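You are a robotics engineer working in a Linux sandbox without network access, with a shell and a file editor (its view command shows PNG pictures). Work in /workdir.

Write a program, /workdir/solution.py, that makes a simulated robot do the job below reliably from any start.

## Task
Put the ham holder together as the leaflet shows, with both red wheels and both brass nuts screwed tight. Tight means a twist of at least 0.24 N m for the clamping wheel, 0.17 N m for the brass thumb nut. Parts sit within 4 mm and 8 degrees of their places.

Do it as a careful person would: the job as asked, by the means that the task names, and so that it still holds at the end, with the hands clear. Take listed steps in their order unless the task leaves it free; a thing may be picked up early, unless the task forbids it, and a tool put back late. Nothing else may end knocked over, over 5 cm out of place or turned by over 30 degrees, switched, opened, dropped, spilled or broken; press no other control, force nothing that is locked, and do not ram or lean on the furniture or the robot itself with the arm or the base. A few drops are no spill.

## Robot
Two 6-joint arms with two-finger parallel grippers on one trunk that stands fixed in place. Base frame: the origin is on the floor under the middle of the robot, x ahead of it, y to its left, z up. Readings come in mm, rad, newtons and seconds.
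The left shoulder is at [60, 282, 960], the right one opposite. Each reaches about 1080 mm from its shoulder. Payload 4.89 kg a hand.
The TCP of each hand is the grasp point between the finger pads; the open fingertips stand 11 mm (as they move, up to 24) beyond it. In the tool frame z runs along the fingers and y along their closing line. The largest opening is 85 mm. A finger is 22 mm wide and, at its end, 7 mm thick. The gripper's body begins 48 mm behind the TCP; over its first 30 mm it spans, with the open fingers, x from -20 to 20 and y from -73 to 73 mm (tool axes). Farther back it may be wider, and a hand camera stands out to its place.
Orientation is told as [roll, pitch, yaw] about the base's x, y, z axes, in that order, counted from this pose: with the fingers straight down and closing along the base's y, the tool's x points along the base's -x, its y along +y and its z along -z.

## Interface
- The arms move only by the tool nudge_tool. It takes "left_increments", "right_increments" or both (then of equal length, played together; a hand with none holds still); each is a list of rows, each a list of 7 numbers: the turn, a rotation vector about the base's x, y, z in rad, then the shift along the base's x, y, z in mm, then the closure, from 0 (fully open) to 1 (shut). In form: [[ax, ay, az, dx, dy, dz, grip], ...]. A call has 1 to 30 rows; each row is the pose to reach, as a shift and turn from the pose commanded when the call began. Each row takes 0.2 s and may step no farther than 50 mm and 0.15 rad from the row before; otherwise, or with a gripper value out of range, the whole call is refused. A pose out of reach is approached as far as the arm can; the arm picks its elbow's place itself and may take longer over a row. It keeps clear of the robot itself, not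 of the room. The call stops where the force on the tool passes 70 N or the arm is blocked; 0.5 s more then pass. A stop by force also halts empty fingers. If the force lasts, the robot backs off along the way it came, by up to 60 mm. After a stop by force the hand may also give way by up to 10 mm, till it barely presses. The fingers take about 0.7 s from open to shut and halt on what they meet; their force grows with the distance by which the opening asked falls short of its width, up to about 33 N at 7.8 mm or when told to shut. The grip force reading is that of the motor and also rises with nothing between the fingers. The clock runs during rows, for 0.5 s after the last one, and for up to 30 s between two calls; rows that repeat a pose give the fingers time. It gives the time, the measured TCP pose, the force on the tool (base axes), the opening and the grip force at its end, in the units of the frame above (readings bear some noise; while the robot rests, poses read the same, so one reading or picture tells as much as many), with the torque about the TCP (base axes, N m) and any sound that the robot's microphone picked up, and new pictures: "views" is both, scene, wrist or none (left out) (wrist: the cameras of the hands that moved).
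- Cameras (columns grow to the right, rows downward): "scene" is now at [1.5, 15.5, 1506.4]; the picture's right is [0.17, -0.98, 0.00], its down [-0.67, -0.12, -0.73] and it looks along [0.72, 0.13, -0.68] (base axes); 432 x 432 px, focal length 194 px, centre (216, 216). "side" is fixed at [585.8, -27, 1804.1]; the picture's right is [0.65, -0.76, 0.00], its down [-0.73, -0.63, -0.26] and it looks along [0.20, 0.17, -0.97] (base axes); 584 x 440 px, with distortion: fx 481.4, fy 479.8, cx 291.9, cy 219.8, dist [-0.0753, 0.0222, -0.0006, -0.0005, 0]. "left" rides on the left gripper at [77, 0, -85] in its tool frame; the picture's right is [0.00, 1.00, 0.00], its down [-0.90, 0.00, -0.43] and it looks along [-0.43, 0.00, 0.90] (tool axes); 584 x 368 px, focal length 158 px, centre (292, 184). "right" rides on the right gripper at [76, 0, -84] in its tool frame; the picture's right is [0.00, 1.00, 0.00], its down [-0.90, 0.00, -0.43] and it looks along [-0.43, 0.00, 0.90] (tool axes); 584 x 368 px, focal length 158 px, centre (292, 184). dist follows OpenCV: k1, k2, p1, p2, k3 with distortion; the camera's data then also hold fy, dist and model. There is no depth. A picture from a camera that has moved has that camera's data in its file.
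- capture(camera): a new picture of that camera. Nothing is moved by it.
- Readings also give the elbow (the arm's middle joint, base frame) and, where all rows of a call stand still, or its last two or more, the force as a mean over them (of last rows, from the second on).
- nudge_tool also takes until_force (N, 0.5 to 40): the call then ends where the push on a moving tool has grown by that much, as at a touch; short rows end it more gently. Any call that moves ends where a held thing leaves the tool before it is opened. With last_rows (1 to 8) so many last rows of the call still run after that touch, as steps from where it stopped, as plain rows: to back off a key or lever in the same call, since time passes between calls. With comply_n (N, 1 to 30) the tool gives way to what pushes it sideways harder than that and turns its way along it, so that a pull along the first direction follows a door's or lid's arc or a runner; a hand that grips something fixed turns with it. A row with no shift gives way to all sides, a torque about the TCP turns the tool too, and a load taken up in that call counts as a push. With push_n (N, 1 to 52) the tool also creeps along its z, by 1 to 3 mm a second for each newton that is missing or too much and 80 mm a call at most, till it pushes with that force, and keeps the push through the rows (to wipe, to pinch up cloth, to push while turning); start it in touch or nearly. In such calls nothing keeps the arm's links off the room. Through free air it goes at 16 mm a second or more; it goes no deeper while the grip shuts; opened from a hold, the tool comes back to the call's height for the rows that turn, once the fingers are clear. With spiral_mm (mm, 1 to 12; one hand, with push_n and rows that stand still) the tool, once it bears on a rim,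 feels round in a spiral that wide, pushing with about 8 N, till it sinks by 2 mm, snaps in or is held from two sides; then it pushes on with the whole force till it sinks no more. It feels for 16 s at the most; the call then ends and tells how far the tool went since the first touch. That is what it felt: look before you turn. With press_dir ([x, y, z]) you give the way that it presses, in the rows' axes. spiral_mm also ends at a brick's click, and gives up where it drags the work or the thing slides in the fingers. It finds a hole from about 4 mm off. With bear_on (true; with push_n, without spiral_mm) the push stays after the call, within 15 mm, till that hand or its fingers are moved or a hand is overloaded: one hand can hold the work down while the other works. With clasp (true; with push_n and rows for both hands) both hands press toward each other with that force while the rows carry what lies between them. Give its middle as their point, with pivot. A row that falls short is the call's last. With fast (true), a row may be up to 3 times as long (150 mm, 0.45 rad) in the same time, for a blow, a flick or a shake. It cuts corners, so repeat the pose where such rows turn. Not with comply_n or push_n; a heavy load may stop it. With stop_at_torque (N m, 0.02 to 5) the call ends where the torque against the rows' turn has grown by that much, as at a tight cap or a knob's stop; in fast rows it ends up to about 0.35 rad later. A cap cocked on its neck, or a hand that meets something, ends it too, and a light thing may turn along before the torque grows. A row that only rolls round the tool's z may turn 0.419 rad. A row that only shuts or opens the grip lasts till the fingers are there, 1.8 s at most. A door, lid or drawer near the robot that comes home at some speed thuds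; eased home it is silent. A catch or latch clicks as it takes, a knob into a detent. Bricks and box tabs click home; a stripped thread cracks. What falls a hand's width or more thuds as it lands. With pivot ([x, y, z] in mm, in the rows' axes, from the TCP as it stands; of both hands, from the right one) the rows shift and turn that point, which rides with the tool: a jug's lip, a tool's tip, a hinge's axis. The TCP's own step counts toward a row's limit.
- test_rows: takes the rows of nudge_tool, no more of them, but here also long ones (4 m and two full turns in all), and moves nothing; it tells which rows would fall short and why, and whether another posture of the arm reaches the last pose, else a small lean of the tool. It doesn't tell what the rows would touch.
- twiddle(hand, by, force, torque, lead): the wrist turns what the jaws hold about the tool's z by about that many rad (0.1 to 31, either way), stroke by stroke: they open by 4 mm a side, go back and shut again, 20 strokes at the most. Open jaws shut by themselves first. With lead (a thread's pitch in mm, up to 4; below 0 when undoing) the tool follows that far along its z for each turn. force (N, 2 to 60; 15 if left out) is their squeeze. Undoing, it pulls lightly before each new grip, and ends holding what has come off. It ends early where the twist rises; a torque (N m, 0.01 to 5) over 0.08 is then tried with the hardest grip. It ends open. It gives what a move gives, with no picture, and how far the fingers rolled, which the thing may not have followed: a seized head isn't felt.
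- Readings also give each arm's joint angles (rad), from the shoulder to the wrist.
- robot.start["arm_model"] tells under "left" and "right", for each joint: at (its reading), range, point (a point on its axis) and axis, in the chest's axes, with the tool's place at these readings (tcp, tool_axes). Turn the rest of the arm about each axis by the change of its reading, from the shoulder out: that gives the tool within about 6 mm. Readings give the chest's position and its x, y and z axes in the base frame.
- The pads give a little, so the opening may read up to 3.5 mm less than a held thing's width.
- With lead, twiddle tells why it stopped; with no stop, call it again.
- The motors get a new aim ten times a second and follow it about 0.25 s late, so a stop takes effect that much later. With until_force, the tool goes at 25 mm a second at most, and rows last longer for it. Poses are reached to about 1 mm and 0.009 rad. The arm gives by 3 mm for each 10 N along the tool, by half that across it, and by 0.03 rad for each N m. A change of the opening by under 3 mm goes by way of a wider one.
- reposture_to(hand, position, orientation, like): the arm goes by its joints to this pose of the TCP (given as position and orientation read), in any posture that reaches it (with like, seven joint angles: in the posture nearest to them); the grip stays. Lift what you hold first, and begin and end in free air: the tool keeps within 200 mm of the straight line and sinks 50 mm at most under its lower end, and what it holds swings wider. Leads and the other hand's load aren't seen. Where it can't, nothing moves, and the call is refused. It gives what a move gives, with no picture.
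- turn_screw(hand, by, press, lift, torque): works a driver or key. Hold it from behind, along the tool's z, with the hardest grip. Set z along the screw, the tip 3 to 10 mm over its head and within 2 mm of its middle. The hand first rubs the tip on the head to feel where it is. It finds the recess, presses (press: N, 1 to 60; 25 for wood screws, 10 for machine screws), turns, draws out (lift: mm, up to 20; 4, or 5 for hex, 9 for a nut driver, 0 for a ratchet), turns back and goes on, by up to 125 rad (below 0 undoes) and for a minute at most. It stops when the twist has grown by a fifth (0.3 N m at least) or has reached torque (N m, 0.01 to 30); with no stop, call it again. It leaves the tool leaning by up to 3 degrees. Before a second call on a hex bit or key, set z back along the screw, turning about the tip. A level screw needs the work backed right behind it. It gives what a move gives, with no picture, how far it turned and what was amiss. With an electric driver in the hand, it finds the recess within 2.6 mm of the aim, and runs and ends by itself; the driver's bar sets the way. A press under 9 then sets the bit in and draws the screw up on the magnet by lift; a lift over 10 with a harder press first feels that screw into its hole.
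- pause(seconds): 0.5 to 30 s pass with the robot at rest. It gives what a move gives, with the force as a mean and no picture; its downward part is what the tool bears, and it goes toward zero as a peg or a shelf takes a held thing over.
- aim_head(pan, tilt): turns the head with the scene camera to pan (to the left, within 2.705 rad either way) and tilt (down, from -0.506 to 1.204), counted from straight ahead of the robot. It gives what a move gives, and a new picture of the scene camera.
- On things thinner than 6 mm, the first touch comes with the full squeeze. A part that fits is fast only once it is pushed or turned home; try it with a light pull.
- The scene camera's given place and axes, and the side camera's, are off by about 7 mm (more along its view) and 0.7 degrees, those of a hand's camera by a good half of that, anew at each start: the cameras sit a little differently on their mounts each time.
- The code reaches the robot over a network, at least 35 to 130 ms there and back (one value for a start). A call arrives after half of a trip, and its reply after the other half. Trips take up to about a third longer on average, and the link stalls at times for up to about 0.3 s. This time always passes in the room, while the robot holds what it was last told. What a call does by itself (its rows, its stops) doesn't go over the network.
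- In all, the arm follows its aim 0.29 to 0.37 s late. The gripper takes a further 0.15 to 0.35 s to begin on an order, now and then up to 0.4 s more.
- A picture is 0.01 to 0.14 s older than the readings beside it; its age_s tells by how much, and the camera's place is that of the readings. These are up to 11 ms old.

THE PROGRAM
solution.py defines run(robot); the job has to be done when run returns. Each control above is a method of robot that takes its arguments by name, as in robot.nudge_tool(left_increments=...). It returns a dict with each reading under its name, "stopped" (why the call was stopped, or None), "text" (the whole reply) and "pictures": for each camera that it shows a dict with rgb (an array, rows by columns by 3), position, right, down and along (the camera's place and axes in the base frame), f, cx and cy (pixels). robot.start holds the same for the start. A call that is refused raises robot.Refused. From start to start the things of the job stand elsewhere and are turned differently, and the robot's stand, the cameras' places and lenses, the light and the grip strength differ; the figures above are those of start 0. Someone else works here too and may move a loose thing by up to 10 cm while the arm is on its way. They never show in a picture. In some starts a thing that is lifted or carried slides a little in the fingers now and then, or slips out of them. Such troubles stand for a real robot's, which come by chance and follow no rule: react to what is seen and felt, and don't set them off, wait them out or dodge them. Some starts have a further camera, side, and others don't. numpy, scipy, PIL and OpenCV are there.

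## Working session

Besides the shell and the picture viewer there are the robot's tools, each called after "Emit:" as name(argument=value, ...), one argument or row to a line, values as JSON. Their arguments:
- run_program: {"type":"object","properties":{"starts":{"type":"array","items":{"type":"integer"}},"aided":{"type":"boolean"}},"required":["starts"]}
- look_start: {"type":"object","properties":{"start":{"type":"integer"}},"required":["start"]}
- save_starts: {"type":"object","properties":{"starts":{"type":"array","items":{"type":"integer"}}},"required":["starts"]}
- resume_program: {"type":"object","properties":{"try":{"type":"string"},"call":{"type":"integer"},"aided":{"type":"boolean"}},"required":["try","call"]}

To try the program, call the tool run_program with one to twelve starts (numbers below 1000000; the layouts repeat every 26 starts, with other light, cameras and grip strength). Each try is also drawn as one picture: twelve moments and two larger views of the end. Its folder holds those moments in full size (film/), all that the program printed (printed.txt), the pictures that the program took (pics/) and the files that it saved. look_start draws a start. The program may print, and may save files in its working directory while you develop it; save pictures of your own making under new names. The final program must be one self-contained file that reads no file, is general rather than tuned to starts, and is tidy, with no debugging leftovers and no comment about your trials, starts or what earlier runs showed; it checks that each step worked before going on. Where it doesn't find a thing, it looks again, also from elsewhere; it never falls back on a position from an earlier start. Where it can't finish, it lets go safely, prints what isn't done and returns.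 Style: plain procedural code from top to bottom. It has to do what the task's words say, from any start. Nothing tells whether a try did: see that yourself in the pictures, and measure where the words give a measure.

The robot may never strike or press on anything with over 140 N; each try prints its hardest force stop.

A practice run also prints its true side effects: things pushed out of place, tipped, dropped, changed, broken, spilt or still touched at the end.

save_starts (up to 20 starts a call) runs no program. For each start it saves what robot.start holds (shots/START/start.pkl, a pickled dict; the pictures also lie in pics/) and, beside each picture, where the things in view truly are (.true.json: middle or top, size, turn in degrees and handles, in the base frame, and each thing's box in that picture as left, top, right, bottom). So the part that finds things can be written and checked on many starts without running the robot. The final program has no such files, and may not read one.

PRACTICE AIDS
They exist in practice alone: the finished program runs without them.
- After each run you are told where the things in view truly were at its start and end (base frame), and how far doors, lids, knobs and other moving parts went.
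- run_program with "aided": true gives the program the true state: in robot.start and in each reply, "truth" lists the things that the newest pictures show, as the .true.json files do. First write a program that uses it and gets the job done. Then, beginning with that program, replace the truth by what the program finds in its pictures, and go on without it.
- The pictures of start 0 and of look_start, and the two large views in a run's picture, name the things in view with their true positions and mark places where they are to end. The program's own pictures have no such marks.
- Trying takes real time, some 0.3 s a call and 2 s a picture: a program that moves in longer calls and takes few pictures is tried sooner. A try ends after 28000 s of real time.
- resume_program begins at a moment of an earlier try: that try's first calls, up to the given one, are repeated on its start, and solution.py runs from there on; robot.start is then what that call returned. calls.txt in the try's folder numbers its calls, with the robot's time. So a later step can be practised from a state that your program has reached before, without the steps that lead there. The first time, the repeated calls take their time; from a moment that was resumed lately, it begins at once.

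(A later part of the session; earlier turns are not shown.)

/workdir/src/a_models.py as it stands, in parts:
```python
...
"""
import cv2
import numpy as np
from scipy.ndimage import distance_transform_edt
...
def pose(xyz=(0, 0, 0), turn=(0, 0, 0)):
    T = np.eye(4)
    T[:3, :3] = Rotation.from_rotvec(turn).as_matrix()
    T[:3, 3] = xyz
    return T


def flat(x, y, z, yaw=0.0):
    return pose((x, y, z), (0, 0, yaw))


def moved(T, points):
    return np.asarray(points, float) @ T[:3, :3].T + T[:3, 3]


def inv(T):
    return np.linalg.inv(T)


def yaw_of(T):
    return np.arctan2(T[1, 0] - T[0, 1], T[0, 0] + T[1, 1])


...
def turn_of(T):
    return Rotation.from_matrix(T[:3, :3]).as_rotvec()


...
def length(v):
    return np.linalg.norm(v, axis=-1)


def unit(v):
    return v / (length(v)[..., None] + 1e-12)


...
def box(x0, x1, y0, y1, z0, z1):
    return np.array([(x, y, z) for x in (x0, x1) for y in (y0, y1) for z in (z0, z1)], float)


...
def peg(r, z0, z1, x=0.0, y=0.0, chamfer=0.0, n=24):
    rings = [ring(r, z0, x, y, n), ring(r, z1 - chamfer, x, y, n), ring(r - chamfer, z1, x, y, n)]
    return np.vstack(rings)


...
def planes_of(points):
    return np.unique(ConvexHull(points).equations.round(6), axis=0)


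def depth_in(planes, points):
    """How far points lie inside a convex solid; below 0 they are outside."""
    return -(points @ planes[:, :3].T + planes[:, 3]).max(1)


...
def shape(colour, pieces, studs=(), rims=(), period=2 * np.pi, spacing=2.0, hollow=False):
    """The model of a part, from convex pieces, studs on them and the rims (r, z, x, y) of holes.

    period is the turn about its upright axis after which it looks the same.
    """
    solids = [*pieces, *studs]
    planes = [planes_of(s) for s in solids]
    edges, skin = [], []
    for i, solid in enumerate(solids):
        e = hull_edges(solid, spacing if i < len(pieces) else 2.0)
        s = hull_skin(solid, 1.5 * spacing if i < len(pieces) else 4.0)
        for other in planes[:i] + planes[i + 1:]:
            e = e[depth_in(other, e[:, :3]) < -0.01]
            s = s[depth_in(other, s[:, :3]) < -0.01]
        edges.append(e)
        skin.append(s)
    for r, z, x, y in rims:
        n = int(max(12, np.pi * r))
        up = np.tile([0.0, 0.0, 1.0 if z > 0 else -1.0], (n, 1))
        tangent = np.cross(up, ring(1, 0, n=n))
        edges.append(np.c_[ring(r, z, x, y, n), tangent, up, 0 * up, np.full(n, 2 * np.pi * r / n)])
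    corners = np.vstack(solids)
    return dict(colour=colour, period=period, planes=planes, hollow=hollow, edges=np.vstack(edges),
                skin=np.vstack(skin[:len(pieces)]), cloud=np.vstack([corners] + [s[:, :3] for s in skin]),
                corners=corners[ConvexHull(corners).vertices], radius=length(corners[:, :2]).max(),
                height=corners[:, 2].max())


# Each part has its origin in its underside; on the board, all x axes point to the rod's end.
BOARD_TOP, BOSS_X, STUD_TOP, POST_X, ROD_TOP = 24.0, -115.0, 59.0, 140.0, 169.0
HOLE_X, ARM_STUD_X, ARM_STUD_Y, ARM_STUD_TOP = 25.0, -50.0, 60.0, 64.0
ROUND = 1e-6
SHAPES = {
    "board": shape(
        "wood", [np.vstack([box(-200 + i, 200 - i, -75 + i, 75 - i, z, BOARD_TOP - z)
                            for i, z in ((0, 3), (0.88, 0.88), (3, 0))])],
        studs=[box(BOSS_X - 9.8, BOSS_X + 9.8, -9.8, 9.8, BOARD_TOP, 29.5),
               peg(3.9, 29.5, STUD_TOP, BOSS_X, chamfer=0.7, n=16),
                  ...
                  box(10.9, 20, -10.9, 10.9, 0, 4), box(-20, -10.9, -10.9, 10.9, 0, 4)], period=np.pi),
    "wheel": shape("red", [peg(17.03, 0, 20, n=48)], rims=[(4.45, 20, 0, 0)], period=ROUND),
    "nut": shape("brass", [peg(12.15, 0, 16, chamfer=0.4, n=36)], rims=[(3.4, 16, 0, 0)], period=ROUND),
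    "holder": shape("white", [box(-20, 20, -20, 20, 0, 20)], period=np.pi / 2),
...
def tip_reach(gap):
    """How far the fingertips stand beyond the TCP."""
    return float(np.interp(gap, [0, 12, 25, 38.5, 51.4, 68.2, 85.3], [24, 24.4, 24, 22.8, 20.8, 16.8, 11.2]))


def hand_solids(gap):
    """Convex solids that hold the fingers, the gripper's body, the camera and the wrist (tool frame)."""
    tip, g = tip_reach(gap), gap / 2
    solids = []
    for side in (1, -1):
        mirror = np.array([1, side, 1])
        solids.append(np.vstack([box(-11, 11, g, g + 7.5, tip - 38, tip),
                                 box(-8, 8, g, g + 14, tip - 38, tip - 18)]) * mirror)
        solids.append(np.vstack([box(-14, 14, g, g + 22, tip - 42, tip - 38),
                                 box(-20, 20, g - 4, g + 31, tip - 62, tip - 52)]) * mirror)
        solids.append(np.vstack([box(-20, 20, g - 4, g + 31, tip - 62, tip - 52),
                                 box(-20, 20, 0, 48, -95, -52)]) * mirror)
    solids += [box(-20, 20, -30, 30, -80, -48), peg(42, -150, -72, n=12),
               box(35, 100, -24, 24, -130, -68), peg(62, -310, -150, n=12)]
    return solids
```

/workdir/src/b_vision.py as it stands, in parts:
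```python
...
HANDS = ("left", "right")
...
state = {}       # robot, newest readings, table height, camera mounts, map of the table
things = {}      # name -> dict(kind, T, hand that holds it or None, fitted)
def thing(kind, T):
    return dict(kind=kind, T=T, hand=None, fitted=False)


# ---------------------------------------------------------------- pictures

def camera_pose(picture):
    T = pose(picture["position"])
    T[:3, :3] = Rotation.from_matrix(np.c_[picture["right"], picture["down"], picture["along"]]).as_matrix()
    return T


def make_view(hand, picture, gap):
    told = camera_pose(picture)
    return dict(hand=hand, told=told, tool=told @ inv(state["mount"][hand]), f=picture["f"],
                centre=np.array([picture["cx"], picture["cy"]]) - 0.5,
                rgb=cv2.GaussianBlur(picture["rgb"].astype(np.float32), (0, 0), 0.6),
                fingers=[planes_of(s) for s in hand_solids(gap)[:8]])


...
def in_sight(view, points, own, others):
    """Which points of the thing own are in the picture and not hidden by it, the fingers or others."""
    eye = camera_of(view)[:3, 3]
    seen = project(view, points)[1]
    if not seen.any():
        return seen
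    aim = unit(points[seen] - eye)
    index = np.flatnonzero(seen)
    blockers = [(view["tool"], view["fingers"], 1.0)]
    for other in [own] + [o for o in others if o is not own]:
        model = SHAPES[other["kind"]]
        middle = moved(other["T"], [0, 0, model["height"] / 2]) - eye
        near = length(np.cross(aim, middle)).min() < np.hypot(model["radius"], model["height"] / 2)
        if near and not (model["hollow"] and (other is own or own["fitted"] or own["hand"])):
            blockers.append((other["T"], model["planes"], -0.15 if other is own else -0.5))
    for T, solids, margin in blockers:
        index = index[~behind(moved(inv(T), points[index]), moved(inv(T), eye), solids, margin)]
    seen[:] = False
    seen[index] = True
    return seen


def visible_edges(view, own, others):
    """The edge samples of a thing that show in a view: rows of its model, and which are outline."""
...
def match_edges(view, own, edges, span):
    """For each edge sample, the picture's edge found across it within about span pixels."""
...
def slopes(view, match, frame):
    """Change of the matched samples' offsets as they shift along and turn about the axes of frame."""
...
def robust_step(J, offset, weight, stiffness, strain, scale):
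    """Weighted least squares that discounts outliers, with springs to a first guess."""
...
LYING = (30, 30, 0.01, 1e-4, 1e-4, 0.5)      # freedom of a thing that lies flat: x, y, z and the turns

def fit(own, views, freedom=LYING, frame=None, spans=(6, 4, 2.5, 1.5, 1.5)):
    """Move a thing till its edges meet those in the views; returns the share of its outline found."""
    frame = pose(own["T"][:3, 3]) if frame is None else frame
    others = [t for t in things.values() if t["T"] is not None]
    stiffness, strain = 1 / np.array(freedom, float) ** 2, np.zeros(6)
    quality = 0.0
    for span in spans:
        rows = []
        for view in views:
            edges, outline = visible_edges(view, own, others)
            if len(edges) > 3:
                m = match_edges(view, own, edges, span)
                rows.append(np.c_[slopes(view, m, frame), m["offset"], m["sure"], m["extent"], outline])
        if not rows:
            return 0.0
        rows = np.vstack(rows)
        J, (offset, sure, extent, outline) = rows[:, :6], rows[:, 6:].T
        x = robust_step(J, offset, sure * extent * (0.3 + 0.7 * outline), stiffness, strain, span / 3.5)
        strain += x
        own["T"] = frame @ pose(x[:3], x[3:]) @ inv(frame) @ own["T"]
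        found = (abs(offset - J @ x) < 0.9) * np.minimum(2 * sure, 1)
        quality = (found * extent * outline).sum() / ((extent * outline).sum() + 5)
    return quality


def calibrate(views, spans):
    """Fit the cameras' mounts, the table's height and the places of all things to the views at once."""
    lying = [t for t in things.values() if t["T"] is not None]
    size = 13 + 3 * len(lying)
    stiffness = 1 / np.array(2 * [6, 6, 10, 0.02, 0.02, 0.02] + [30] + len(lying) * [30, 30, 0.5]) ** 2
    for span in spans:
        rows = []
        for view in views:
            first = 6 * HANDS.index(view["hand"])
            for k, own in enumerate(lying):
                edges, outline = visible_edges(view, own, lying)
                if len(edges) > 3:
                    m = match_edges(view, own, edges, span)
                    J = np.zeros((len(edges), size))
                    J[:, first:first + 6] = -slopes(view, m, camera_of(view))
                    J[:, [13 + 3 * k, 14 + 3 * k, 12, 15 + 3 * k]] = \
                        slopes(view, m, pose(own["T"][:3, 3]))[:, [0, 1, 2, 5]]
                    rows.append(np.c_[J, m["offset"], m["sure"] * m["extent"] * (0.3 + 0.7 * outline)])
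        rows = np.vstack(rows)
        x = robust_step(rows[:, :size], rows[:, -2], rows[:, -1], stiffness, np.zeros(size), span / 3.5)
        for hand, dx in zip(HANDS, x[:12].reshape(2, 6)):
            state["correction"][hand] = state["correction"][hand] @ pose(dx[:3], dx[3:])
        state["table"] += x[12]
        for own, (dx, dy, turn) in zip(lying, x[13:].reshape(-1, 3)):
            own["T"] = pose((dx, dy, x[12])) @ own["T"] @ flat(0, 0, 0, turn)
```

View /workdir/v/a.png

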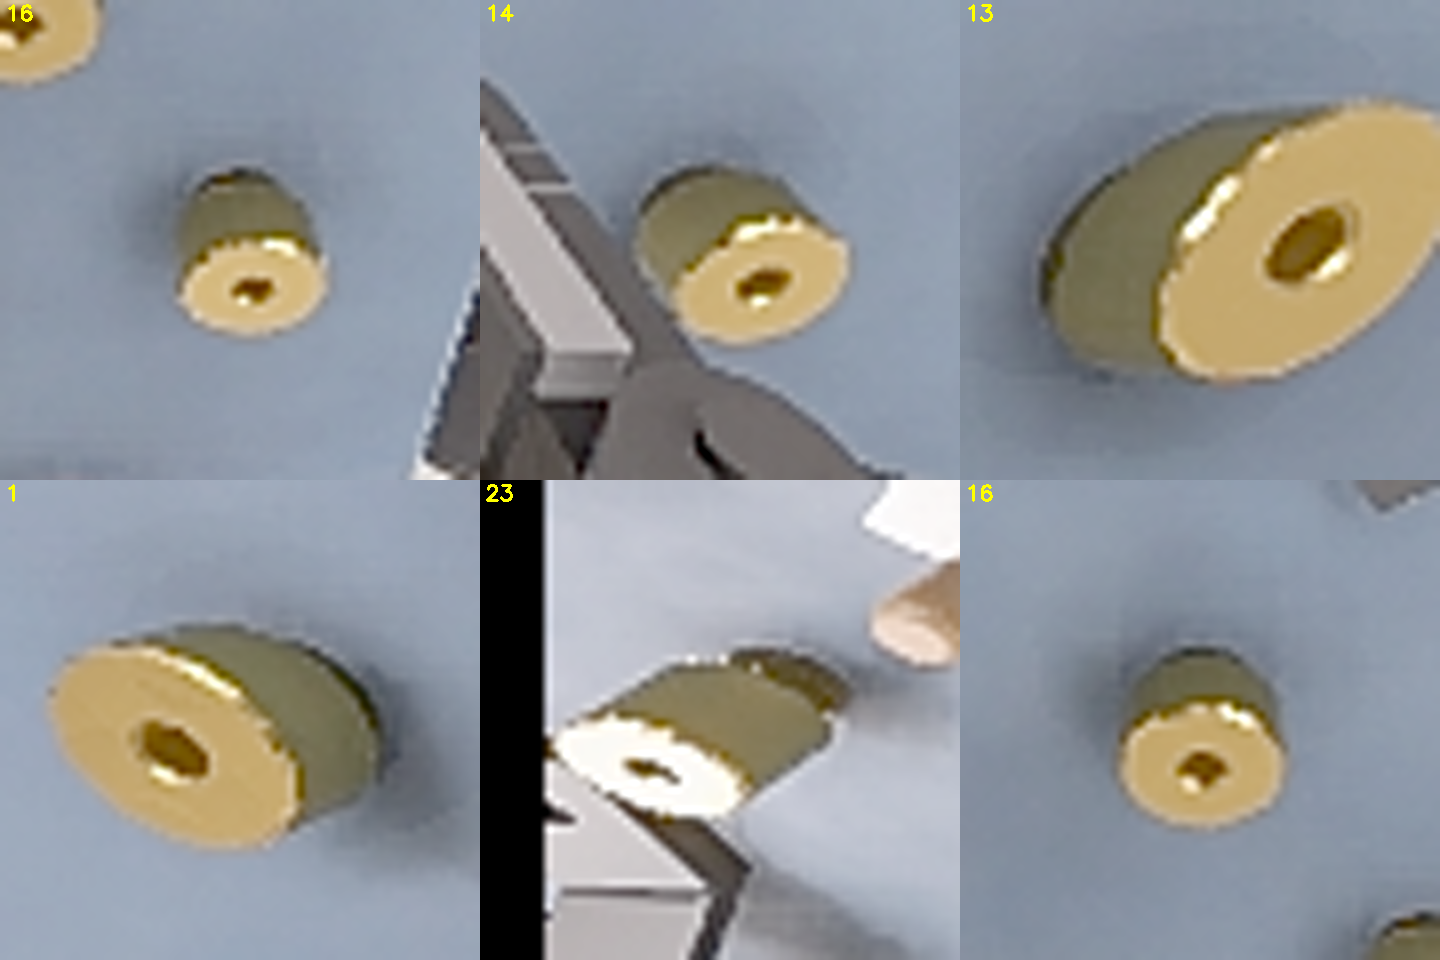

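```bash
cd /workdir; python - <<'E'
s=open('src/a_models.py').read()
s=s.replace("24.0, -115.0, 59.0, 140.0, 169.0","24.0, -115.0, 45.0, 140.0, 169.0")
s=s.replace("75 - i, z, BOARD_TOP - z)","75 - i, 4.3 + z, BOARD_TOP - z)")
s=s.replace('[peg(17.03, 0, 20, n=48)], rims','[peg(17, 6.7, 20, n=48), peg(13.6, 0, 6.7, n=36)], rims')
s=s.replace('[peg(12.15, 0, 16, chamfer=0.4, n=36)], rims','[peg(12.1, 5.3, 16, n=36), peg(8.6, 0, 5.3)], rims')
s=s.replace("planes=planes, hollow=hollow,","planes=planes, solids=solids, hollow=hollow,")
i=s.index('def hand_solids')
s=s[:i]+'''def hand_solids(gap):
    """Convex solids that hold the fingers, the gripper's body, the camera and the wrist.

    The hand's frame lies in the TCP, with z up along the gripper, y along the closing line
    and the camera toward -x.
    """
    tip, g = -tip_reach(gap), gap / 2
    knuckle = box(-20, 20, g - 3, g + 31, tip + 52, tip + 62)
    finger = [np.vstack([box(-11, 11, g, g + 7.5, tip, tip + 38), box(-8, 8, g, g + 14, tip + 18, tip + 38)]),
              np.vstack([box(-14, 14, g, g + 22, tip + 38, tip + 42), knuckle]),
              np.vstack([knuckle, box(-20, 20, 14, 48, 52, 95)])]
    return [*finger, *(s * (1, -1, 1) for s in finger), box(-20, 20, -30, 30, 48, 80),
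            peg(42, 72, 150, n=12), box(-100, -35, -24, 24, 68, 130), peg(50, 150, 290, n=12)]


@lru_cache(maxsize=None)
def hand_model(gap):
    solids = hand_solids(gap)
    return dict(planes=[planes_of(s) for s in solids], corners=np.vstack(solids))
'''
s=s.replace('import cv2\n','from functools import lru_cache\n\nimport cv2\n')
open('src/a_models.py','w').write(s)
E
python - <<'E'
import pickle,numpy as np
for s in range(0,26,2):
    st=pickle.load(open(f'/workdir/shots/{s}/start.pkl','rb'))
    print(s,st['left_position'],st['left_orientation'],st['right_position'],st['right_orientation'],list(st['pictures']),st['pictures']['left']['f'],st['pictures']['left']['rgb'].shape, st['pictures']['left'].get('dist'), st['left_finger_gap'])
print(st.keys()); print(st['pictures']['left'].keys()); print(st['arm_model']['left'])
E
```

```text
0 [548.7, 287.3, 1034.4] [0.0, 0.0, 0.0] [535.3, -166.1, 1092.1] [0.0, 0.0, 0.0] ['scene', 'right', 'left', 'side'] 158.2 (368, 584, 3) None 85.3
2 [566.5, 380.8, 1072.5] [0.0, 0.0, 0.0] [547.4, -120.6, 1005.2] [0.0, 0.0, 0.0] ['scene', 'right', 'left', 'side'] 158.2 (368, 584, 3) None 85.2
4 [627.7, 426.9, 1005.5] [0.0, 0.0, 0.0] [621.2, -219.6, 1085.3] [0.0, 0.0, 0.0] ['scene', 'right', 'left', 'side'] 158.2 (368, 584, 3) None 85.3
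6 [652.0, 418.1, 1088.5] [0.0, 0.0, 0.0] [632.5, -220.1, 1033.7] [0.0, 0.0, 0.0] ['scene', 'right', 'left', 'side'] 158.2 (368, 584, 3) None 85.2
8 [644.9, 393.7, 998.7] [0.0, 0.0, 0.0] [529.2, -184.0, 1077.4] [0.0, 0.0, 0.0] ['scene', 'right', 'left', 'side'] 158.2 (368, 584, 3) None 85.1
10 [613.0, 337.2, 1089.5] [0.0, 0.0, 0.0] [549.1, -112.3, 1061.4] [0.0, 0.0, 0.0] ['scene', 'right', 'left', 'side'] 158.2 (368, 584, 3) None 85.1
12 [573.9, 379.1, 1012.7] [0.0, 0.0, 0.0] [679.1, -262.6, 1052.2] [0.0, 0.0, 0.0] ['scene', 'right', 'left', 'side'] 158.2 (368, 584, 3) None 85.3
14 [609.8, 312.4, 1051.2] [0.0, 0.0, 0.0] [544.9, -131.3, 1016.8] [0.0, 0.0, 0.0] ['scene', 'right', 'left', 'side'] 158.2 (368, 584, 3) None 85.0
16 [615.3, 288.0, 996.5] [0.0, 0.0, 0.0] [520.4, -207.9, 1062.8] [0.0, 0.0, 0.0] ['scene', 'right', 'left', 'side'] 158.2 (368, 584, 3) None 85.3
18 [584.2, 324.2, 1000.6] [0.0, 0.0, 0.0] [546.2, -126.2, 1058.6] [0.0, 0.0, 0.0] ['scene', 'right', 'left', 'side'] 158.2 (368, 584, 3) None 85.3
20 [664.9, 344.9, 1044.2] [0.0, 0.0, 0.0] [530.0, -182.1, 1064.2] [0.0, 0.0, 0.0] ['scene', 'right', 'left', 'side'] 158.2 (368, 584, 3) None 85.3
22 [666.5, 318.8, 1052.0] [0.0, 0.0, 0.0] [541.9, -143.1, 1043.5] [0.0, 0.0, 0.0] ['scene', 'right', 'left', 'side'] 158.2 (368, 584, 3) None 85.2
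24 [614.7, 312.7, 1073.5] [0.0, 0.0, 0.0] [526.0, -192.9, 1087.7] [0.0, 0.0, 0.0] ['scene', 'right', 'left', 'side'] 158.2 (368, 584, 3) None 85.3
dict_keys(['stopped', 'text', 'time_s', 'left_position', 'left_orientation', 'left_ft_force', 'left_torque', 'left_finger_gap', 'left_grip_force', 'left_joint angles', 'left_elbow', 'right_position', 'right_orientation', 'right_ft_force', 'right_torque', 'right_finger_gap', 'right_grip_force', 'right_joint angles', 'right_elbow', 'chest position', 'chest axes', 'head pan, tilt', 'pictures', 'arm_model'])
dict_keys(['position', 'right', 'down', 'along', 'f', 'cx', 'cy', 'age_s', 'rgb'])
{'at': [-0.04852, 0.14661, 0.0, 1.59017, 1.73713, 1.57045, -0.04835], 'range': [[-2.96706, 2.96706], [-1.65806, 1.95477], [0.0, 0.0], [0.03491, 2.86234], [-1.15192, 4.76475], [-2.96706, 2.96706], [-3.05433, 3.05433]], 'point': [[60.0, 420.0, 0.0], [66.7, 282.2, 0.0], [66.7, 282.2, 0.0], [122.4, 416.0, 420.4], [508.5, 434.8, 355.6], [514.7, 307.9, 355.6], [614.6, 312.7, 255.6]], 'axis': [[0.0, 0.0, -1.0], [-0.0485, 0.9988, 0.0], [0.0, 0.0, 0.0], [-0.0485, 0.9988, 0.0], [0.0485, -0.9988, 0.0], [0.9988, 0.0485, 0.0002], [-0.0002, 0.0003, 1.0]], 'slides': [False, False, False, False, False, False, False], 'tcp': [614.6, 312.7, 113.6], 'tool_axes': [[-1.0, -0.0002, -0.0002], [-0.0002, 1.0, -0.0003], [0.0002, -0.0003, -1.0]]}
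```

```bash
cd /workdir; python - <<'E'
s=open('src/b_vision.py').read()
s=s.replace('''tool=told @ inv(state["mount"][hand])''','''pose=told @ inv(state["mount"][hand])''')
s=s.replace('''fingers=[planes_of(s) for s in hand_solids(gap)[:8]])''','''fingers=hand_model(round(gap))["planes"][:8])''')
s=s.replace('view["tool"]','view["pose"]')
i=s.index('def fit(');j=s.index('def calibrate')
s=s[:i]+'''def fit(group, views, freedom=LYING, frame=None, spans=(6, 4, 2.5, 1.5, 1.5)):
    """Move things as one till their edges meet those in the views; returns the share of outline found."""
    frame = pose(group[0]["T"][:3, 3]) if frame is None else frame
    stiffness, strain = 1 / np.array(freedom, float) ** 2, np.zeros(6)
    quality = 0.0
    for span in spans:
        rows = []
        for view, own in product(views, group):
            edges, outline = visible_edges(view, own, things.values())
            if len(edges) > 3:
                m = match_edges(view, own, edges, span)
                rows.append(np.c_[slopes(view, m, frame), m["offset"], m["sure"], m["extent"], outline])
        if not rows:
            return 0.0
        rows = np.vstack(rows)
        J, (offset, sure, extent, outline) = rows[:, :6], rows[:, 6:].T
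        x = robust_step(J, offset, sure * extent * (0.3 + 0.7 * outline), stiffness, strain, span / 3.5)
        strain += x
        for own in group:
            own["T"] = frame @ pose(x[:3], x[3:]) @ inv(frame) @ own["T"]
        found = (abs(offset - J @ x) < 0.9) * np.minimum(2 * sure, 1)
        quality = (found * extent * outline).sum() / ((extent * outline).sum() + 5)
    return quality


'''+s[j:]
s=s.replace('lying = [t for t in things.values() if t["T"] is not None]','lying = list(things.values())')
s=s.replace('''    return dict(kind=kind, T=T, hand=None, fitted=False)''','''    return dict(kind=kind, T=T, hand=None, fitted=False)


def report(*words):
    print(*words)''')
open('src/b_vision.py','w').write(s)
s=open('src/a_models.py').read()
s=s.replace('from functools import lru_cache\n','from functools import lru_cache\nfrom itertools import product\n')
open('src/a_models.py','w').write(s)
E
cat > src/d_motion.py <<'E'


# ---------------------------------------------------------------- the arms

class Trouble(Exception):
    """A step went wrong; the message says how."""


SIDE = {"left": 1, "right": -1}
ARM_SPAN, WRIST_OFFSET, WRIST_LINK, HAND_LENGTH, FULL_GAP = 817.0, 133.0, 100.0, 242.0, 85.3


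def reading(hand, name):
    return np.array(state["readings"][f"{hand}_{name}"], float)


def hand_pose(hand):
    T = pose(reading(hand, "position"))
    T[:3, :3] = Rotation.from_euler("xyz", reading(hand, "orientation")).as_matrix()
    return T


def load_of(hand):
    return next((own for own in things.values() if own["hand"] == hand), None)


def command(control, **arguments):
    reply = getattr(state["robot"], control)(**arguments)
    state["readings"].update(reply)
    for own in things.values():
        if own["hand"]:
            own["T"] = hand_pose(own["hand"]) @ own["in_hand"]
    return reply


def look(hand):
    picture = state["robot"].capture(camera=hand)["pictures"][hand]
    return make_view(hand, picture, float(reading(hand, "finger_gap")))


def raised(T, height):
    return pose((0, 0, height)) @ T


def way(corners, step):
    """Poses along a path. The yaw is never taken the short way round, where the wrist has its stop."""
    coordinates = [np.r_[T[:3, 3], turn_of(flat(0, 0, 0, -yaw_of(T)) @ T)[:2], yaw_of(T)] for T in corners]
    poses = []
    for a, b in zip(coordinates, coordinates[1:]):
        n = int(max(length(b[:3] - a[:3]) / step, length(b[3:] - a[3:]) / 0.125)) + 1
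        poses += [flat(*c[:3], c[5]) @ pose(turn=(c[3], c[4], 0)) for c in np.linspace(a, b, n + 1)[1:]]
    return poses


def move(hand, *corners, step=40, **options):
    """Move a hand along straight lines; returns why it stopped, or None."""
    poses = way([hand_pose(hand), *corners], step)
    while poses:
        here, batch, poses = hand_pose(hand), poses[:24], poses[24:]
        if length(batch[0][:3, 3] - here[:3, 3]) > 49 or length(turn_of(batch[0] @ inv(here))) > 0.148:
            return "it fell short"
        rows = [[*turn_of(T @ inv(here)).tolist(), *(T - here)[:3, 3].tolist(), state["grip"][hand]]
                for T in batch]
        stopped = command("nudge_tool", **{f"{hand}_increments": rows}, **options)["stopped"]
        if stopped:
            return stopped
    return None


def set_opening(hand, opening):
    """Open or shut the fingers; returns the gap they come to."""
    state["grip"][hand] = float(np.clip(1 - opening / FULL_GAP, 0, 1))
    command("nudge_tool", **{f"{hand}_increments": [[0.0] * 6 + [state["grip"][hand]]] * 2})
    return float(reading(hand, "finger_gap"))


def home_in(hand, goal, tolerance=0.45, tries=4):
    """Correct the hand till it, or the underside of what it holds, stands at goal."""
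    load = load_of(hand)
    point = load["in_hand"][:3, 3] if load else np.zeros(3)
    for _ in range(tries):
        here = hand_pose(hand)
        error = (moved(goal, point) - moved(here, point)) * (1, 1, 0.4)
        if length(error) < tolerance and length(turn_of(goal @ inv(here))) < 0.012:
            return
        move(hand, goal, step=10)


# ---------------------------------------------------------------- reach and room

def arm_at(hand, H):
    """For a pose of the hand: the joints from wrist to shoulder, the reach to spare and the wrist's roll."""
    shoulder = np.array([60.0, 420.0 * SIDE[hand], 960.0])
    wrist = moved(H, [0, 0, HAND_LENGTH])
    x, y, _ = wrist - shoulder
    heading = np.arctan2(y, x) + SIDE[hand] * np.arcsin(min(1, WRIST_OFFSET / np.hypot(x, y)))
    across = np.array([-np.sin(heading), np.cos(heading), 0])
    link = unit(np.cross(across, H[:3, 2]))
    housing = wrist - WRIST_LINK * link
    forearm = housing + SIDE[hand] * WRIST_OFFSET * across
    roll = np.arctan2(-H[:3, 1] @ link, H[:3, 0] @ link)
    return [wrist, housing, forearm, shoulder], ARM_SPAN - length(forearm - shoulder), roll


def spare_reach(hand, H):
    """How much farther the arm could stretch at this pose; below 0 it is not to be used."""
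    _, spare, roll = arm_at(hand, H)
    wound_up = abs(roll) > 2.9 or abs(yaw_of(H)) > 3.08 or abs(roll - yaw_of(H)) > 2
    return -100.0 if wound_up else spare - 4


def drawn_in(hand, H):
    """The pose, drawn toward the shoulder as far as is needed to reach it."""
    for _ in range(3):
        joints, spare, _ = arm_at(hand, H)
        H = pose(unit((joints[3] - joints[2]) * (1, 1, 0)) * max(0, 6 - spare)) @ H
    return H


def obstacles(*without):
    clouds = [moved(own["T"], SHAPES[own["kind"]]["cloud"]) for own in things.values()
              if not own["hand"] and not any(own is other for other in without)]
    return np.vstack(clouds + [state["clutter"]])


def distance_to(T, model, cloud, limit=30.0):
    """The distance from a model at pose T to a cloud of points, up to limit."""
    local = moved(inv(T), cloud[cloud[:, 2] > moved(T, model["corners"])[:, 2].min() - limit])
    near = ((local > model["corners"].min(0) - limit) & (local < model["corners"].max(0) + limit)).all(1)
    if not near.any():
        return limit
    return min(limit, *(-depth_in(planes, local[near]).max() for planes in model["planes"]))


def room(hand, H, gap, cloud):
    """The least distance from the hand and its arm to a cloud of points; below 0 they meet."""
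    model = hand_model(round(gap))
    if moved(H, model["corners"])[:, 2].min() < state["table"] + 0.5:
        return -1.0
    least = distance_to(H, model, cloud)
    joints = arm_at(hand, H)[0]
    for a, b in zip(joints, joints[1:]):
        lowest = min(a[2], b[2]) - 55
        high = cloud[cloud[:, 2] > lowest - 30] - a
        share = np.clip(high @ (b - a) / length(b - a) ** 2, 0, 1)
        least = min(least, lowest - state["table"], length(high - share[:, None] * (b - a)).min(initial=99) - 55)
    return least


def travel(hand, goal, opening=None):
    """Move to goal by the lowest way that keeps clear of everything."""
    load, cloud, start = load_of(hand), obstacles(), hand_pose(hand)
    gap = max(float(reading(hand, "finger_gap")), opening or 0)

    def room_at(H):
        around_load = distance_to(H @ load["in_hand"], SHAPES[load["kind"]], cloud) if load else 30
        return min(room(hand, H, gap, cloud), around_load)

    margin = min(12 if load else 25, room_at(start) - 1.5, room_at(goal) - 1.5)
    for z in max(start[2, 3], goal[2, 3]) + np.arange(0, 300, 12):
        corners = [drawn_in(hand, raised(T, z - T[2, 3])) for T in (start, goal)] + [goal]
        corners = [T for T, before in zip(corners, [start] + corners) if abs(T - before).max() > 1e-3]
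        if all(room_at(H) > margin for H in way([start, *corners], 12)):
            break
    else:
        raise Trouble("there is no free way for the hand")
    if opening is not None:
        state["grip"][hand] = 1 - opening / FULL_GAP
    stopped = move(hand, *corners, step=30 if load else 45)
    if stopped or length((hand_pose(hand) - goal)[:3, 3]) > 6:
        raise Trouble(f"the {hand} hand did not get through: {stopped}")
E
cat > src/e_grasps.py <<'E'


# ---------------------------------------------------------------- ways to hold the parts

def grasp(x, y, z, yaw, width, tilt=0.0, twist=0.0, lean=0.0, slack=9.0, cost=0.0):
    """A grasp with the fingertips at (x, y, z) of a part, closing across yaw.

    tilt turns the hand about its closing line and lean about the line across that. With twist the
    hand comes in askew and the part swings round as the fingers shut.
    """
    hold = flat(x, y, z + 11 * np.sin(abs(tilt)), yaw) @ pose(turn=(lean, tilt, 0)) \
        @ flat(0, 0, tip_reach(width))
    take = flat(x, y, 0, twist) @ flat(-x, -y, 0) @ hold
    opening = FULL_GAP if twist else width + 2 * slack
    return dict(hold=hold, take=take, width=width, opening=opening, twist=twist,
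                cost=cost + 12 * abs(tilt) + 40 * abs(twist))


def both_ways(x, y, z, yaw, width, tilts=(0,), **more):
    return [grasp(x, y, z, yaw + turn, width, np.radians(tilt), **more) for turn in (0, np.pi) for tilt in tilts]


def all_round(z, width, tilts=(0,), **more):
    return [g for yaw in np.arange(12) * np.pi / 12 for g in both_ways(0, 0, z, yaw, width, tilts, **more)]


ACROSS, TILTS = np.pi / 2, (0, -15, 15, -30, 30, 45)
DISH_GRASPS = [grasp(59.8 * np.cos(a), 59.8 * np.sin(a), 8, a + side * ACROSS, 2, lean=side * 0.49, slack=5)
               for a in np.arange(18) * np.pi / 9 for side in (1, -1)]

# For putting a part in its place:
FITTING_GRASPS = {
    "dish": DISH_GRASPS,
    "cradle": [grasp(0, side * 61, 17, side * ACROSS, 40) for side in (1, -1)]
    + [grasp(0, side * 61, 17, -side * ACROSS, 40, cost=8) for side in (1, -1)],
    "wheel": all_round(5, 34, slack=7),
    "nut": all_round(4, 24.2, slack=7),
    "dowel": all_round(19, 12),
    "post": [grasp(-5, 0, 80, np.pi, 40), grasp(-5, 0, 80, 0, 40, cost=2)],
    "arm": [grasp(-17, 0, 3, np.pi, 40), grasp(-17, 0, 3, 0, 40, cost=2)],
    "saddle": both_ways(0, 0, 2.5, ACROSS, 28),
    "bar": both_ways(0, 0, 7, ACROSS, 28),
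}
E
cat > src/f_steps.py <<'E'


# ---------------------------------------------------------------- taking and putting

IN_FINGERS = (3, 0.3, 3, 0.003, 0.1, 0.005)      # freedom of a held part, in the hand's frame


def approach_of(own, chosen):
    """The pose from which the hand looks at a part and then goes in to take it."""
    depth = SHAPES[own["kind"]]["height"] - chosen["take"][2, 3] + 24
    return own["T"] @ chosen["take"] @ flat(0, 0, min(depth + 18, 75))


def take(hand, own, chosen):
    """Grasp a part where a last look shows it to be."""
    travel(hand, approach_of(own, chosen), chosen["opening"])
    before = own["T"]
    quality = fit([own], [look(hand)], freedom_of(own))
    report("  seen", quality, (own["T"] - before)[:3, 3])
    if quality < 0.55 or length((own["T"] - before)[:3, 3]) > 8:
        raise Trouble("it is not where it was")
    home_in(hand, approach_of(own, chosen), 0.7, 2)
    goal = own["T"] @ chosen["take"]
    if move(hand, goal, step=8, until_force=5):
        raise Trouble("the fingers met something")
    home_in(hand, goal, 0.7, 2)
    gap = set_opening(hand, 0)
    here = hand_pose(hand)
    report("  gap", gap, reading(hand, "grip_force"), reading(hand, "ft_force"))
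    if not -3.5 < gap - chosen["width"] < 3:
        raise Trouble("the fingers did not get it")
    slide = (inv(here) @ goal)[0, 3] * (not chosen["twist"])
    T = here @ flat(slide, 0, 0) @ inv(chosen["hold"])
    own["T"] = flat(T[0, 3], T[1, 3], own["T"][2, 3], yaw_of(T))
    before = own["T"]
    quality = fit([own], [look(hand)], freedom_of(own), spans=(3, 2, 1.5))
    report("  in fingers", quality, (own["T"] - before)[:3, 3], np.degrees(yaw_of(own["T"] @ inv(before))))
    own.update(hand=hand, in_hand=inv(here) @ own["T"], gap=gap)


def freedom_of(own):
    return LYING[:5] + (1e-4,) if SHAPES[own["kind"]]["period"] == ROUND else LYING


def check_hold(own, view):
    """Find how the part sits in the fingers now."""
    before = own["T"]
    here = hand_pose(own["hand"])
    quality = fit([own], [view], IN_FINGERS, here, spans=(4, 2.5, 1.5, 1.5))
    change = inv(here) @ own["T"] @ inv(before) @ here
    report("  hold", quality, change[:3, 3], np.degrees(turn_of(change)), reading(own["hand"], "finger_gap"))
    own["in_hand"] = inv(here) @ own["T"]


def release(hand, opening):
    own = load_of(hand)
    if own:
        own["hand"] = None
    set_opening(hand, opening)
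E
cat > hook.py <<'E'


# ================================================================ DEV ONLY
import pickle, base64, zlib, time as _time
np.set_printoptions(suppress=True, precision=2, linewidth=170)
KIND={'ham holder board':'board','fat dish':'dish','ham cradle':'cradle','wooden post':'post','dowel':'dowel','cross arm':'arm','hoof saddle':'saddle','clamp bar':'bar','clamping wheel':'wheel','brass thumb nut':'nut','dowel holder':'holder'}
DEV=dict(n=0,views=[],truth=None,t0=_time.time())
def true_things(tr):
    out={}
    for t in tr:
        if t['name'] not in KIND: continue
        k=KIND[t['name']];n=k
        if k in('wheel','nut'): n=k+('2' if k+'1' in out else '1')
        T=flat(*t['centre'][:2],t['foot_top_z'][0],np.radians(t['yaw']))
        if k=='arm':T=T@flat(10.5,0,0)
        out[n]=thing(k,T)
    return out
def report(*words):
    print(f"[{DEV['n']} t={state['readings']['time_s']:.0f} r={_time.time()-DEV['t0']:.0f}]",*[round(float(w),2) if isinstance(w,(float,np.floating)) else w for w in words])
class Spy:
    def __init__(s,r): s.r=r; s.start=r.start; s.Refused=r.Refused
    def __getattr__(s,name):
        def f(**kw):
            DEV['n']+=1
            rep=getattr(s.r,name)(**kw)
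            if rep.get('truth'): DEV['truth']=rep['truth']
            if name=='capture':
                c=kw['camera'];p=dict(rep['pictures'][c]);rgb=p.pop('rgb')
                DEV['views'].append(dict(n=DEV['n'],cam=c,pic=p,png=cv2.imencode('.png',rgb)[1].tobytes(),gap=state['readings'].get(c+'_finger_gap'),things=pickle.dumps(things),cal=pickle.dumps((state.get('correction'),state.get('table'))),truth=rep.get('truth')))
            elif rep.get('stopped') or name in('twiddle',) or 'push_n' in kw:
                t=rep['text'];print('     >>',name,{k:v for k,v in kw.items() if 'increments' not in k},'|',rep.get('stopped'),'|',[l for l in t.split('\n') if not l.startswith(('left_','right_','chest','time_s','head'))][:6])
            return rep
        return f
def checkpoint(tag):
    st={k:v for k,v in state.items() if k not in('robot','readings','views')}
    pickle.dump((st,things,DEV['n']),open(f'cp_{tag}.pkl','wb'));print('CHECKPOINT',tag,DEV['n'])
def restore(robot,blob):
    st,th,n=pickle.loads(zlib.decompress(base64.b64decode(blob)));state.update(st);things.update(th);DEV['n']=n
    state['robot']=Spy(robot);state['readings']=dict(robot.start)
    if 'left_position' not in robot.start: state['readings'].update(robot.pause(seconds=0.5));DEV['n']+=1
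def dump():
    pickle.dump((DEV['views'],state['mount']),open('views.pkl','wb'))
E
cat > build.py <<'E'
import sys,glob,base64,zlib
src=''.join(open(f).read() for f in sorted(glob.glob('/workdir/src/[a-y]_*.py')))
if len(sys.argv)>1:
    src+=open('/workdir/hook.py').read()
    src+='BLOB=%r\n'%(base64.b64encode(zlib.compress(open(sys.argv[2],'rb').read())) if len(sys.argv)>2 else None)
    src+=open(sys.argv[1]).read()
open('/workdir/solution.py','w').write(src);compile(src,'s','exec');print(len(src.split('\n')),'lines')
E
cat > x1.py <<'E'
def best_grasp(hand,own,goal,lift):
    cloud=obstacles(own);res=[]
    for g in FITTING_GRASPS[own['kind']]:
        P=own['T']@g['take'];goals=[goal]
        if SHAPES[own['kind']]['period']==ROUND: goals=[flat(*goal[:3,3],yaw_of(own['T']))]
        elif SHAPES[own['kind']]['period']==np.pi: goals=[goal,goal@flat(0,0,0,np.pi)]
        for G in goals:
            Q=G@g['hold']
            s=min(spare_reach(hand,x) for x in(P,approach_of(own,g),Q,raised(Q,lift)))
            if s<0: continue
            r=min(room(hand,P,g['opening'],cloud),room(hand,P,g['width'],cloud))
            r2=room(hand,Q,g['opening'],cloud)
            res.append((g['cost']-min(r,12)-min(r2,5)-min(s,20)/4+abs(yaw_of(P))+abs(yaw_of(Q)),r,r2,s,g,G))
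    b=min(res,key=lambda r:r[0]);report('grasp',b[:4],np.degrees(yaw_of(own['T']@b[4]['take'])));return b[4],b[5]
def tr(name):
    return [(t['centre'],t['yaw'],t['tilt'],t['foot_top_z']) for t in DEV['truth'] if KIND.get(t['name'])==name]
def fitpart(name,goal,entry,final=True):
    own=things[name];hand='left'
    for k in range(3):
        g,G=best_grasp(hand,own,goal,entry+10)
        try: take(hand,own,g);break
        except Trouble as t:
            report(t);move(hand,drawn_in(hand,raised(hand_pose(hand),100)));v=look(hand)
            own['T']=min((t for t in true_things(DEV['truth']).values() if t['kind']==own['kind']),key=lambda t:length((t['T']-own['T'])[:3,3]))['T'];own['T'][2,3]+=state['table']-740
    move(hand,raised(hand_pose(hand),25),step=10)
    check_hold(own,look(hand))
    travel(hand,raised(G,entry+6)@inv(own['in_hand']))
    v=look(hand);check_hold(own,v)
    B=things['board'];b0=B['T'];q=fit([B],[v],spans=(2.5,1.5));report('  board',q,(B['T']-b0)[:3,3]);B['T']=b0
    home_in(hand,raised(G,entry+3)@inv(own['in_hand']))
    report('  hover err',(own['T']-G)[:3,3],np.degrees(turn_of(own['T']@inv(G))))
    st=move(hand,raised(hand_pose(hand),G[2,3]-own['T'][2,3]-3),step=3,until_force=4)
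    report('  down err',(own['T']-G)[:3,3],reading(hand,'ft_force'),reading(hand,'torque'))
    v=look(hand);check_hold(own,v)
    if final:
        release(hand,g['opening']);move(hand,drawn_in(hand,hand_pose(hand)@flat(0,0,50)),step=15)
        own['T']=G;q=fit([own],[look(hand)],freedom_of(own));report('  placed',q,(own['T']-G)[:3,3],np.degrees(yaw_of(own['T']@inv(G))),tr(own['kind']))
    return G
def run(robot):
    state.update(robot=Spy(robot),readings=dict(robot.start),grip={h:0.0 for h in HANDS},clutter=np.zeros((0,3)),table=740.,correction={h:np.eye(4) for h in HANDS})
    state['mount']={h:inv(hand_pose(h))@camera_pose(robot.start['pictures'][h]) for h in HANDS}
    things.update(true_things(robot.start['truth']))
    for t in things.values(): t['fitted']=True
    try:
        V=[]
        for h,P in (('right',flat(780,-120,950,0.5)),('right',flat(820,-120,950,-0.6)),('right',flat(500,-400,1000,0)),('left',flat(780,150,950,-0.7)),('left',flat(780,300,850,0.0)),('left',flat(760,280,840,1.4)),('left',flat(850,480,900,0.5))):
            travel(h,P)
            if P[0,3]>600:V.append(look(h))
        calibrate(V,(10,8,6,4,2.5,1.5,1.5))
        for h in HANDS: report(h,state['correction'][h][:3,3],np.degrees(turn_of(state['correction'][h])),state['table'])
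        checkpoint('cal')
        B=things['board']['T']
        fitpart('dish',B@flat(BOSS_X,0,24),21);checkpoint('dish')
        fitpart('cradle',B@flat(BOSS_X,0,27),18);checkpoint('cradle')
        fitpart('wheel1',B@flat(BOSS_X,0,31),14,False);checkpoint('wheel')
    finally: dump()
E
python build.py x1.py
```

```text
785 lines
```

Emit:
run_program(
  starts=[0],
  aided=true,
)

```text
start 0: the program crashed; ended at 36 s after 27 calls; force stops 0; side effects: none; picture: runs/007_start0/film.png
truly, at the start (base frame, mm): ham holder board middle [881.0, 204.0, 824.0], turned -94.0 degrees; fat dish middle [890.0, 521.0, 748.0], turned -98.0 degrees; ham cradle middle [718.0, 510.0, 763.0], turned -73.0 degrees; wooden post middle [943.0, -137.0, 795.0], turned -91.0 degrees; dowel middle [751.0, 284.0, 760.0], turned -101.0 degrees; cross arm middle [776.0, -176.0, 772.0], turned -56.0 degrees; hoof saddle middle [766.0, -50.0, 753.0], turned -87.0 degrees; clamp bar middle [709.0, 61.0, 750.0], turned 34.0 degrees; clamping wheel middle [685.0, 340.0, 750.0], turned -66.0 degrees; brass thumb nut middle [660.0, 232.0, 748.0], turned -105.0 degrees; clamping wheel middle [746.0, 342.0, 750.0], turned -97.0 degrees; brass thumb nut middle [703.0, 170.0, 748.0], turned -91.0 degrees; dowel holder middle [751.0, 284.0, 750.0], turned -101.0 degrees
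truly, at the end (base frame, mm): ham holder board middle [881.0, 204.0, 824.0], turned -94.0 degrees; fat dish middle [890.0, 521.0, 748.0], turned -98.0 degrees; ham cradle middle [718.0, 510.0, 763.0], turned -73.0 degrees; wooden post middle [943.0, -137.0, 795.0], turned -91.0 degrees; dowel middle [751.0, 284.0, 760.0], turned -101.0 degrees; cross arm middle [776.0, -176.0, 772.0], turned -56.0 degrees; hoof saddle middle [766.0, -50.0, 753.0], turned -87.0 degrees; clamp bar middle [709.0, 61.0, 750.0], turned 34.0 degrees; clamping wheel middle [685.0, 340.0, 750.0], turned -66.0 degrees; brass thumb nut middle [660.0, 232.0, 748.0], turned -105.0 degrees; clamping wheel middle [746.0, 342.0, 750.0], turned -97.0 degrees; brass thumb nut middle [703.0, 170.0, 748.0], turned -91.0 degrees; dowel holder middle [751.0, 284.0, 750.0], turned -101.0 degrees
[13 t=21 r=21] left [ -1.45  14.73 -29.73] [0.21 0.3  0.04] 779.39
[13 t=21 r=21] right [ -2.07  15.68 -46.35] [ 0.08 -0.04  0.01] 779.39
CHECKPOINT cal 13
[13 t=21 r=21] grasp (np.float64(-18.83360325663637), 30.0, np.float64(2.3326764994456717), np.float64(79.54538484985142)) 14.3
[15 t=25 r=25]   seen 0.18 [-6.05 -5.35 -0.  ]
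[15 t=25 r=25] it is not where it was
[17 t=27 r=27] grasp (np.float64(-18.82177960574235), 30.0, np.float64(2.2406586262209913), np.float64(72.66649176108001)) 12.0
[19 t=29 r=29]   seen 0.18 [-4.93 -2.75 -0.  ]
[19 t=29 r=29] it is not where it was
[21 t=30 r=32] grasp (np.float64(-18.82177960574235), 30.0, np.float64(2.2406586262209913), np.float64(72.66649176108001)) 12.0
[23 t=32 r=34]   seen 0.18 [-6.14 -1.69  0.  ]
[23 t=32 r=34] it is not where it was
Traceback (most recent call last):
  File "solution.py", line 781, in run
    fitpart('dish',B@flat(BOSS_X,0,24),21);checkpoint('dish')
    ~~~~~~~^^^^^^^^^^^^^^^^^^^^^^^^^^^^^^^
  File "solution.py", line 754, in fitpart
    check_hold(own,look(hand))
    ~~~~~~~~~~^^^^^^^^^^^^^^^^
  File "solution.py", line 674, in check_hold
    here = hand_pose(own["hand"])
  File "solution.py", line 430, in hand_pose
    T = pose(reading(hand, "position"))
             ~~~~~~~^^^^^^^^^^^^^^^^^^
  File "solution.py", line 426, in reading
    return np.array(state["readings"][f"{hand}_{name}"], float)
                    ~~~~~~~~~~~~~~~~~^^^^^^^^^^^^^^^^^^
KeyError: 'None_position'
```

```bash
cd /workdir; python - <<'E'
s=open('src/b_vision.py').read()
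s=s.replace('''    for span in spans:
        rows = []
        for view in views:
            first''','''    strain = np.zeros(size)
    for span in spans:
        rows = []
        for view in views:
            first''').replace("stiffness, np.zeros(size), span / 3.5)\n","stiffness, strain, span / 3.5)\n        strain[:13] += x[:13]\n")
open('src/b_vision.py','w').write(s)
s=open('x1.py').read()
i=s.index("        for h,P in (");j=s.index("            travel(h,P)")
s=s[:i]+"""        def at(x,y,z,yaw,roll=0,pitch=0): return pose((x,y,z),(roll,pitch,0))@flat(0,0,0,yaw)
        for h,P in (('right',at(780,-120,950,0.5,0.35)),('right',at(920,-120,950,-0.6,-0.2,-0.35)),('right',flat(500,-400,1000,0)),('left',at(780,150,950,-0.7,-0.35)),('left',at(800,300,850,0.0,0,-0.3)),('left',flat(760,280,840,1.4)),('left',at(850,480,900,0.5,0.35))):
"""+s[j:]
open('x1.py','w').write(s)
E
python build.py x1.py
```

```text
788 lines
```

Emit:
run_program(
  starts=[0],
  aided=true,
)

```text
start 0: the program ran to its end; ended at 87 s after 67 calls; force stops 0; side effects: ham knob0 is still touched; picture: runs/008_start0/film.png
truly, at the start (base frame, mm): ham holder board middle [881.0, 204.0, 824.0], turned -94.0 degrees; fat dish middle [890.0, 521.0, 748.0], turned -98.0 degrees; ham cradle middle [718.0, 510.0, 763.0], turned -73.0 degrees; wooden post middle [943.0, -137.0, 795.0], turned -91.0 degrees; dowel middle [751.0, 284.0, 760.0], turned -101.0 degrees; cross arm middle [776.0, -176.0, 772.0], turned -56.0 degrees; hoof saddle middle [766.0, -50.0, 753.0], turned -87.0 degrees; clamp bar middle [709.0, 61.0, 750.0], turned 34.0 degrees; clamping wheel middle [685.0, 340.0, 750.0], turned -66.0 degrees; brass thumb nut middle [660.0, 232.0,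 748.0], turned -105.0 degrees; clamping wheel middle [746.0, 342.0, 750.0], turned -97.0 degrees; brass thumb nut middle [703.0, 170.0, 748.0], turned -91.0 degrees; dowel holder middle [751.0, 284.0, 750.0], turned -101.0 degrees
truly, at the end (base frame, mm): ham holder board middle [881.0, 204.0, 824.0], turned -95.0 degrees; fat dish middle [890.0, 319.0, 772.0], turned -95.0 degrees; ham cradle middle [889.0, 319.0, 790.0], turned -94.0 degrees; wooden post middle [943.0, -137.0, 795.0], turned -91.0 degrees; dowel middle [751.0, 284.0, 760.0], turned -101.0 degrees; cross arm middle [776.0, -176.0, 772.0], turned -56.0 degrees; hoof saddle middle [766.0, -50.0, 753.0], turned -87.0 degrees; clamp bar middle [709.0, 61.0, 750.0], turned 34.0 degrees; clamping wheel middle [890.0, 319.0, 789.0], turned -67.0 degrees; brass thumb nut middle [660.0, 232.0, 748.0], turned -105.0 degrees; clamping wheel middle [746.0, 342.0, 750.0], turned -97.0 degrees; brass thumb nut middle [703.0, 170.0, 748.0], turned -91.0 degrees; dowel holder middle [751.0, 284.0, 750.0], turned -101.0 degrees; leaflet middle [1141.0, 125.0, 873.0], turned -96.0 degrees
8 [-0.01 -0.39  0.  ] -0.0 [([890.0, 319.0, 772.0], -95.0, 0, [764.0, 781.0])]
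CHECKPOINT dish 33
[33 t=47 r=49] grasp (np.float64(-20.86128264885135), 30.0, np.float64(6.338409690501283), np.float64(16.9092473609262)) 16.51
[35 t=49 r=51]   seen 0.92 [ 0.19 -0.06 -0.  ]
[38 t=55 r=55]   gap 40.2 32.7 [1.3 1.  0.3]
[39 t=55 r=56]   in fingers 0.97 [-0.29 -0.67  0.  ] 0.19
[41 t=57 r=59]   hold 0.91 [-0.38 -0.01  0.09] [ 0.01 -0.68  0.02] 40.2
[43 t=60 r=63]   hold 0.92 [ 1.4   0.23 -1.19] [ 0.09 -1.09 -0.08] 40.2
[43 t=60 r=63]   board 0.96 [ 0.13 -0.41 -0.  ]
[47 t=64 r=66]   hover err [-0.05 -0.65 21.03] [-0.13  0.07  0.01]
     >> nudge_tool {'until_force': 4} | stopped in row 9 (left hand): the force on the tool changed by as much as was asked; the commanded pose now lies on the row's line, as far along as the tool got | ["left joints allow a turn about the tool's z of: [2.793, -3.142]", "stopped in row 9 (left hand): the force on the tool changed by as much as was asked; the commanded pose now lies on the row's line, as far along as the tool got"]
[48 t=66 r=68]   down err [ 0.35 -0.05  2.03] [ 0.4  0.8 -2.1] [ 0.   -0.11  0.04]
[49 t=66 r=69]   hold 0.84 [-1.87  0.15  1.42] [ 0.05 -1.68 -0.  ] 40.2
[52 t=70 r=71]   placed 0.88 [-1.16  0.23 -0.  ] 0.06 [([889.0, 319.0, 790.0], -94.0, 0, [767.0, 813.0])]
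CHECKPOINT cradle 52
[52 t=70 r=72] grasp (np.float64(-13.648470569730705), 30.0, np.float64(-3.1273647748478126), np.float64(79.58268990233887)) 6.42
[54 t=73 r=74]   seen 0.95 [-0.03 -0.01 -0.  ]
[58 t=78 r=77]   gap 33.4 32.5 [-0.5 -0.2  0.6]
[59 t=78 r=78]   in fingers 0.97 [-0.41  0.2   0.  ] -0.0
[61 t=80 r=80]   hold 0.92 [-0.35 -0.19 -0.28] [-0.01 -1.61  0.  ] 33.4
[63 t=84 r=86]   hold 0.93 [-0.01  0.32  0.41] [ 0.02  0.43 -0.  ] 33.4
[63 t=84 r=86]   board 0.96 [ 0.14 -0.12 -0.  ]
[65 t=86 r=88]   hover err [-0.1  -0.04 17.34] [-0.15 -0.11  0.06]
     >> nudge_tool {'until_force': 4} | stopped in row 5 (left hand): the force on the tool changed by as much as was asked; the commanded pose now lies on the row's line, as far along as the tool got | ["left joints allow a turn about the tool's z of: [3.142, -2.967]", "stopped in row 5 (left hand): the force on the tool changed by as much as was asked; the commanded pose now lies on the row's line, as far along as the tool got"]
[66 t=87 r=90]   down err [0.3  0.01 7.84] [-0.4 -0.3  0.8] [ 0.02  0.01 -0.01]
[67 t=87 r=91]   hold 0.93 [-0.86 -0.12 -0.07] [-0.   -0.77  0.  ] 33.4
CHECKPOINT wheel 67
```

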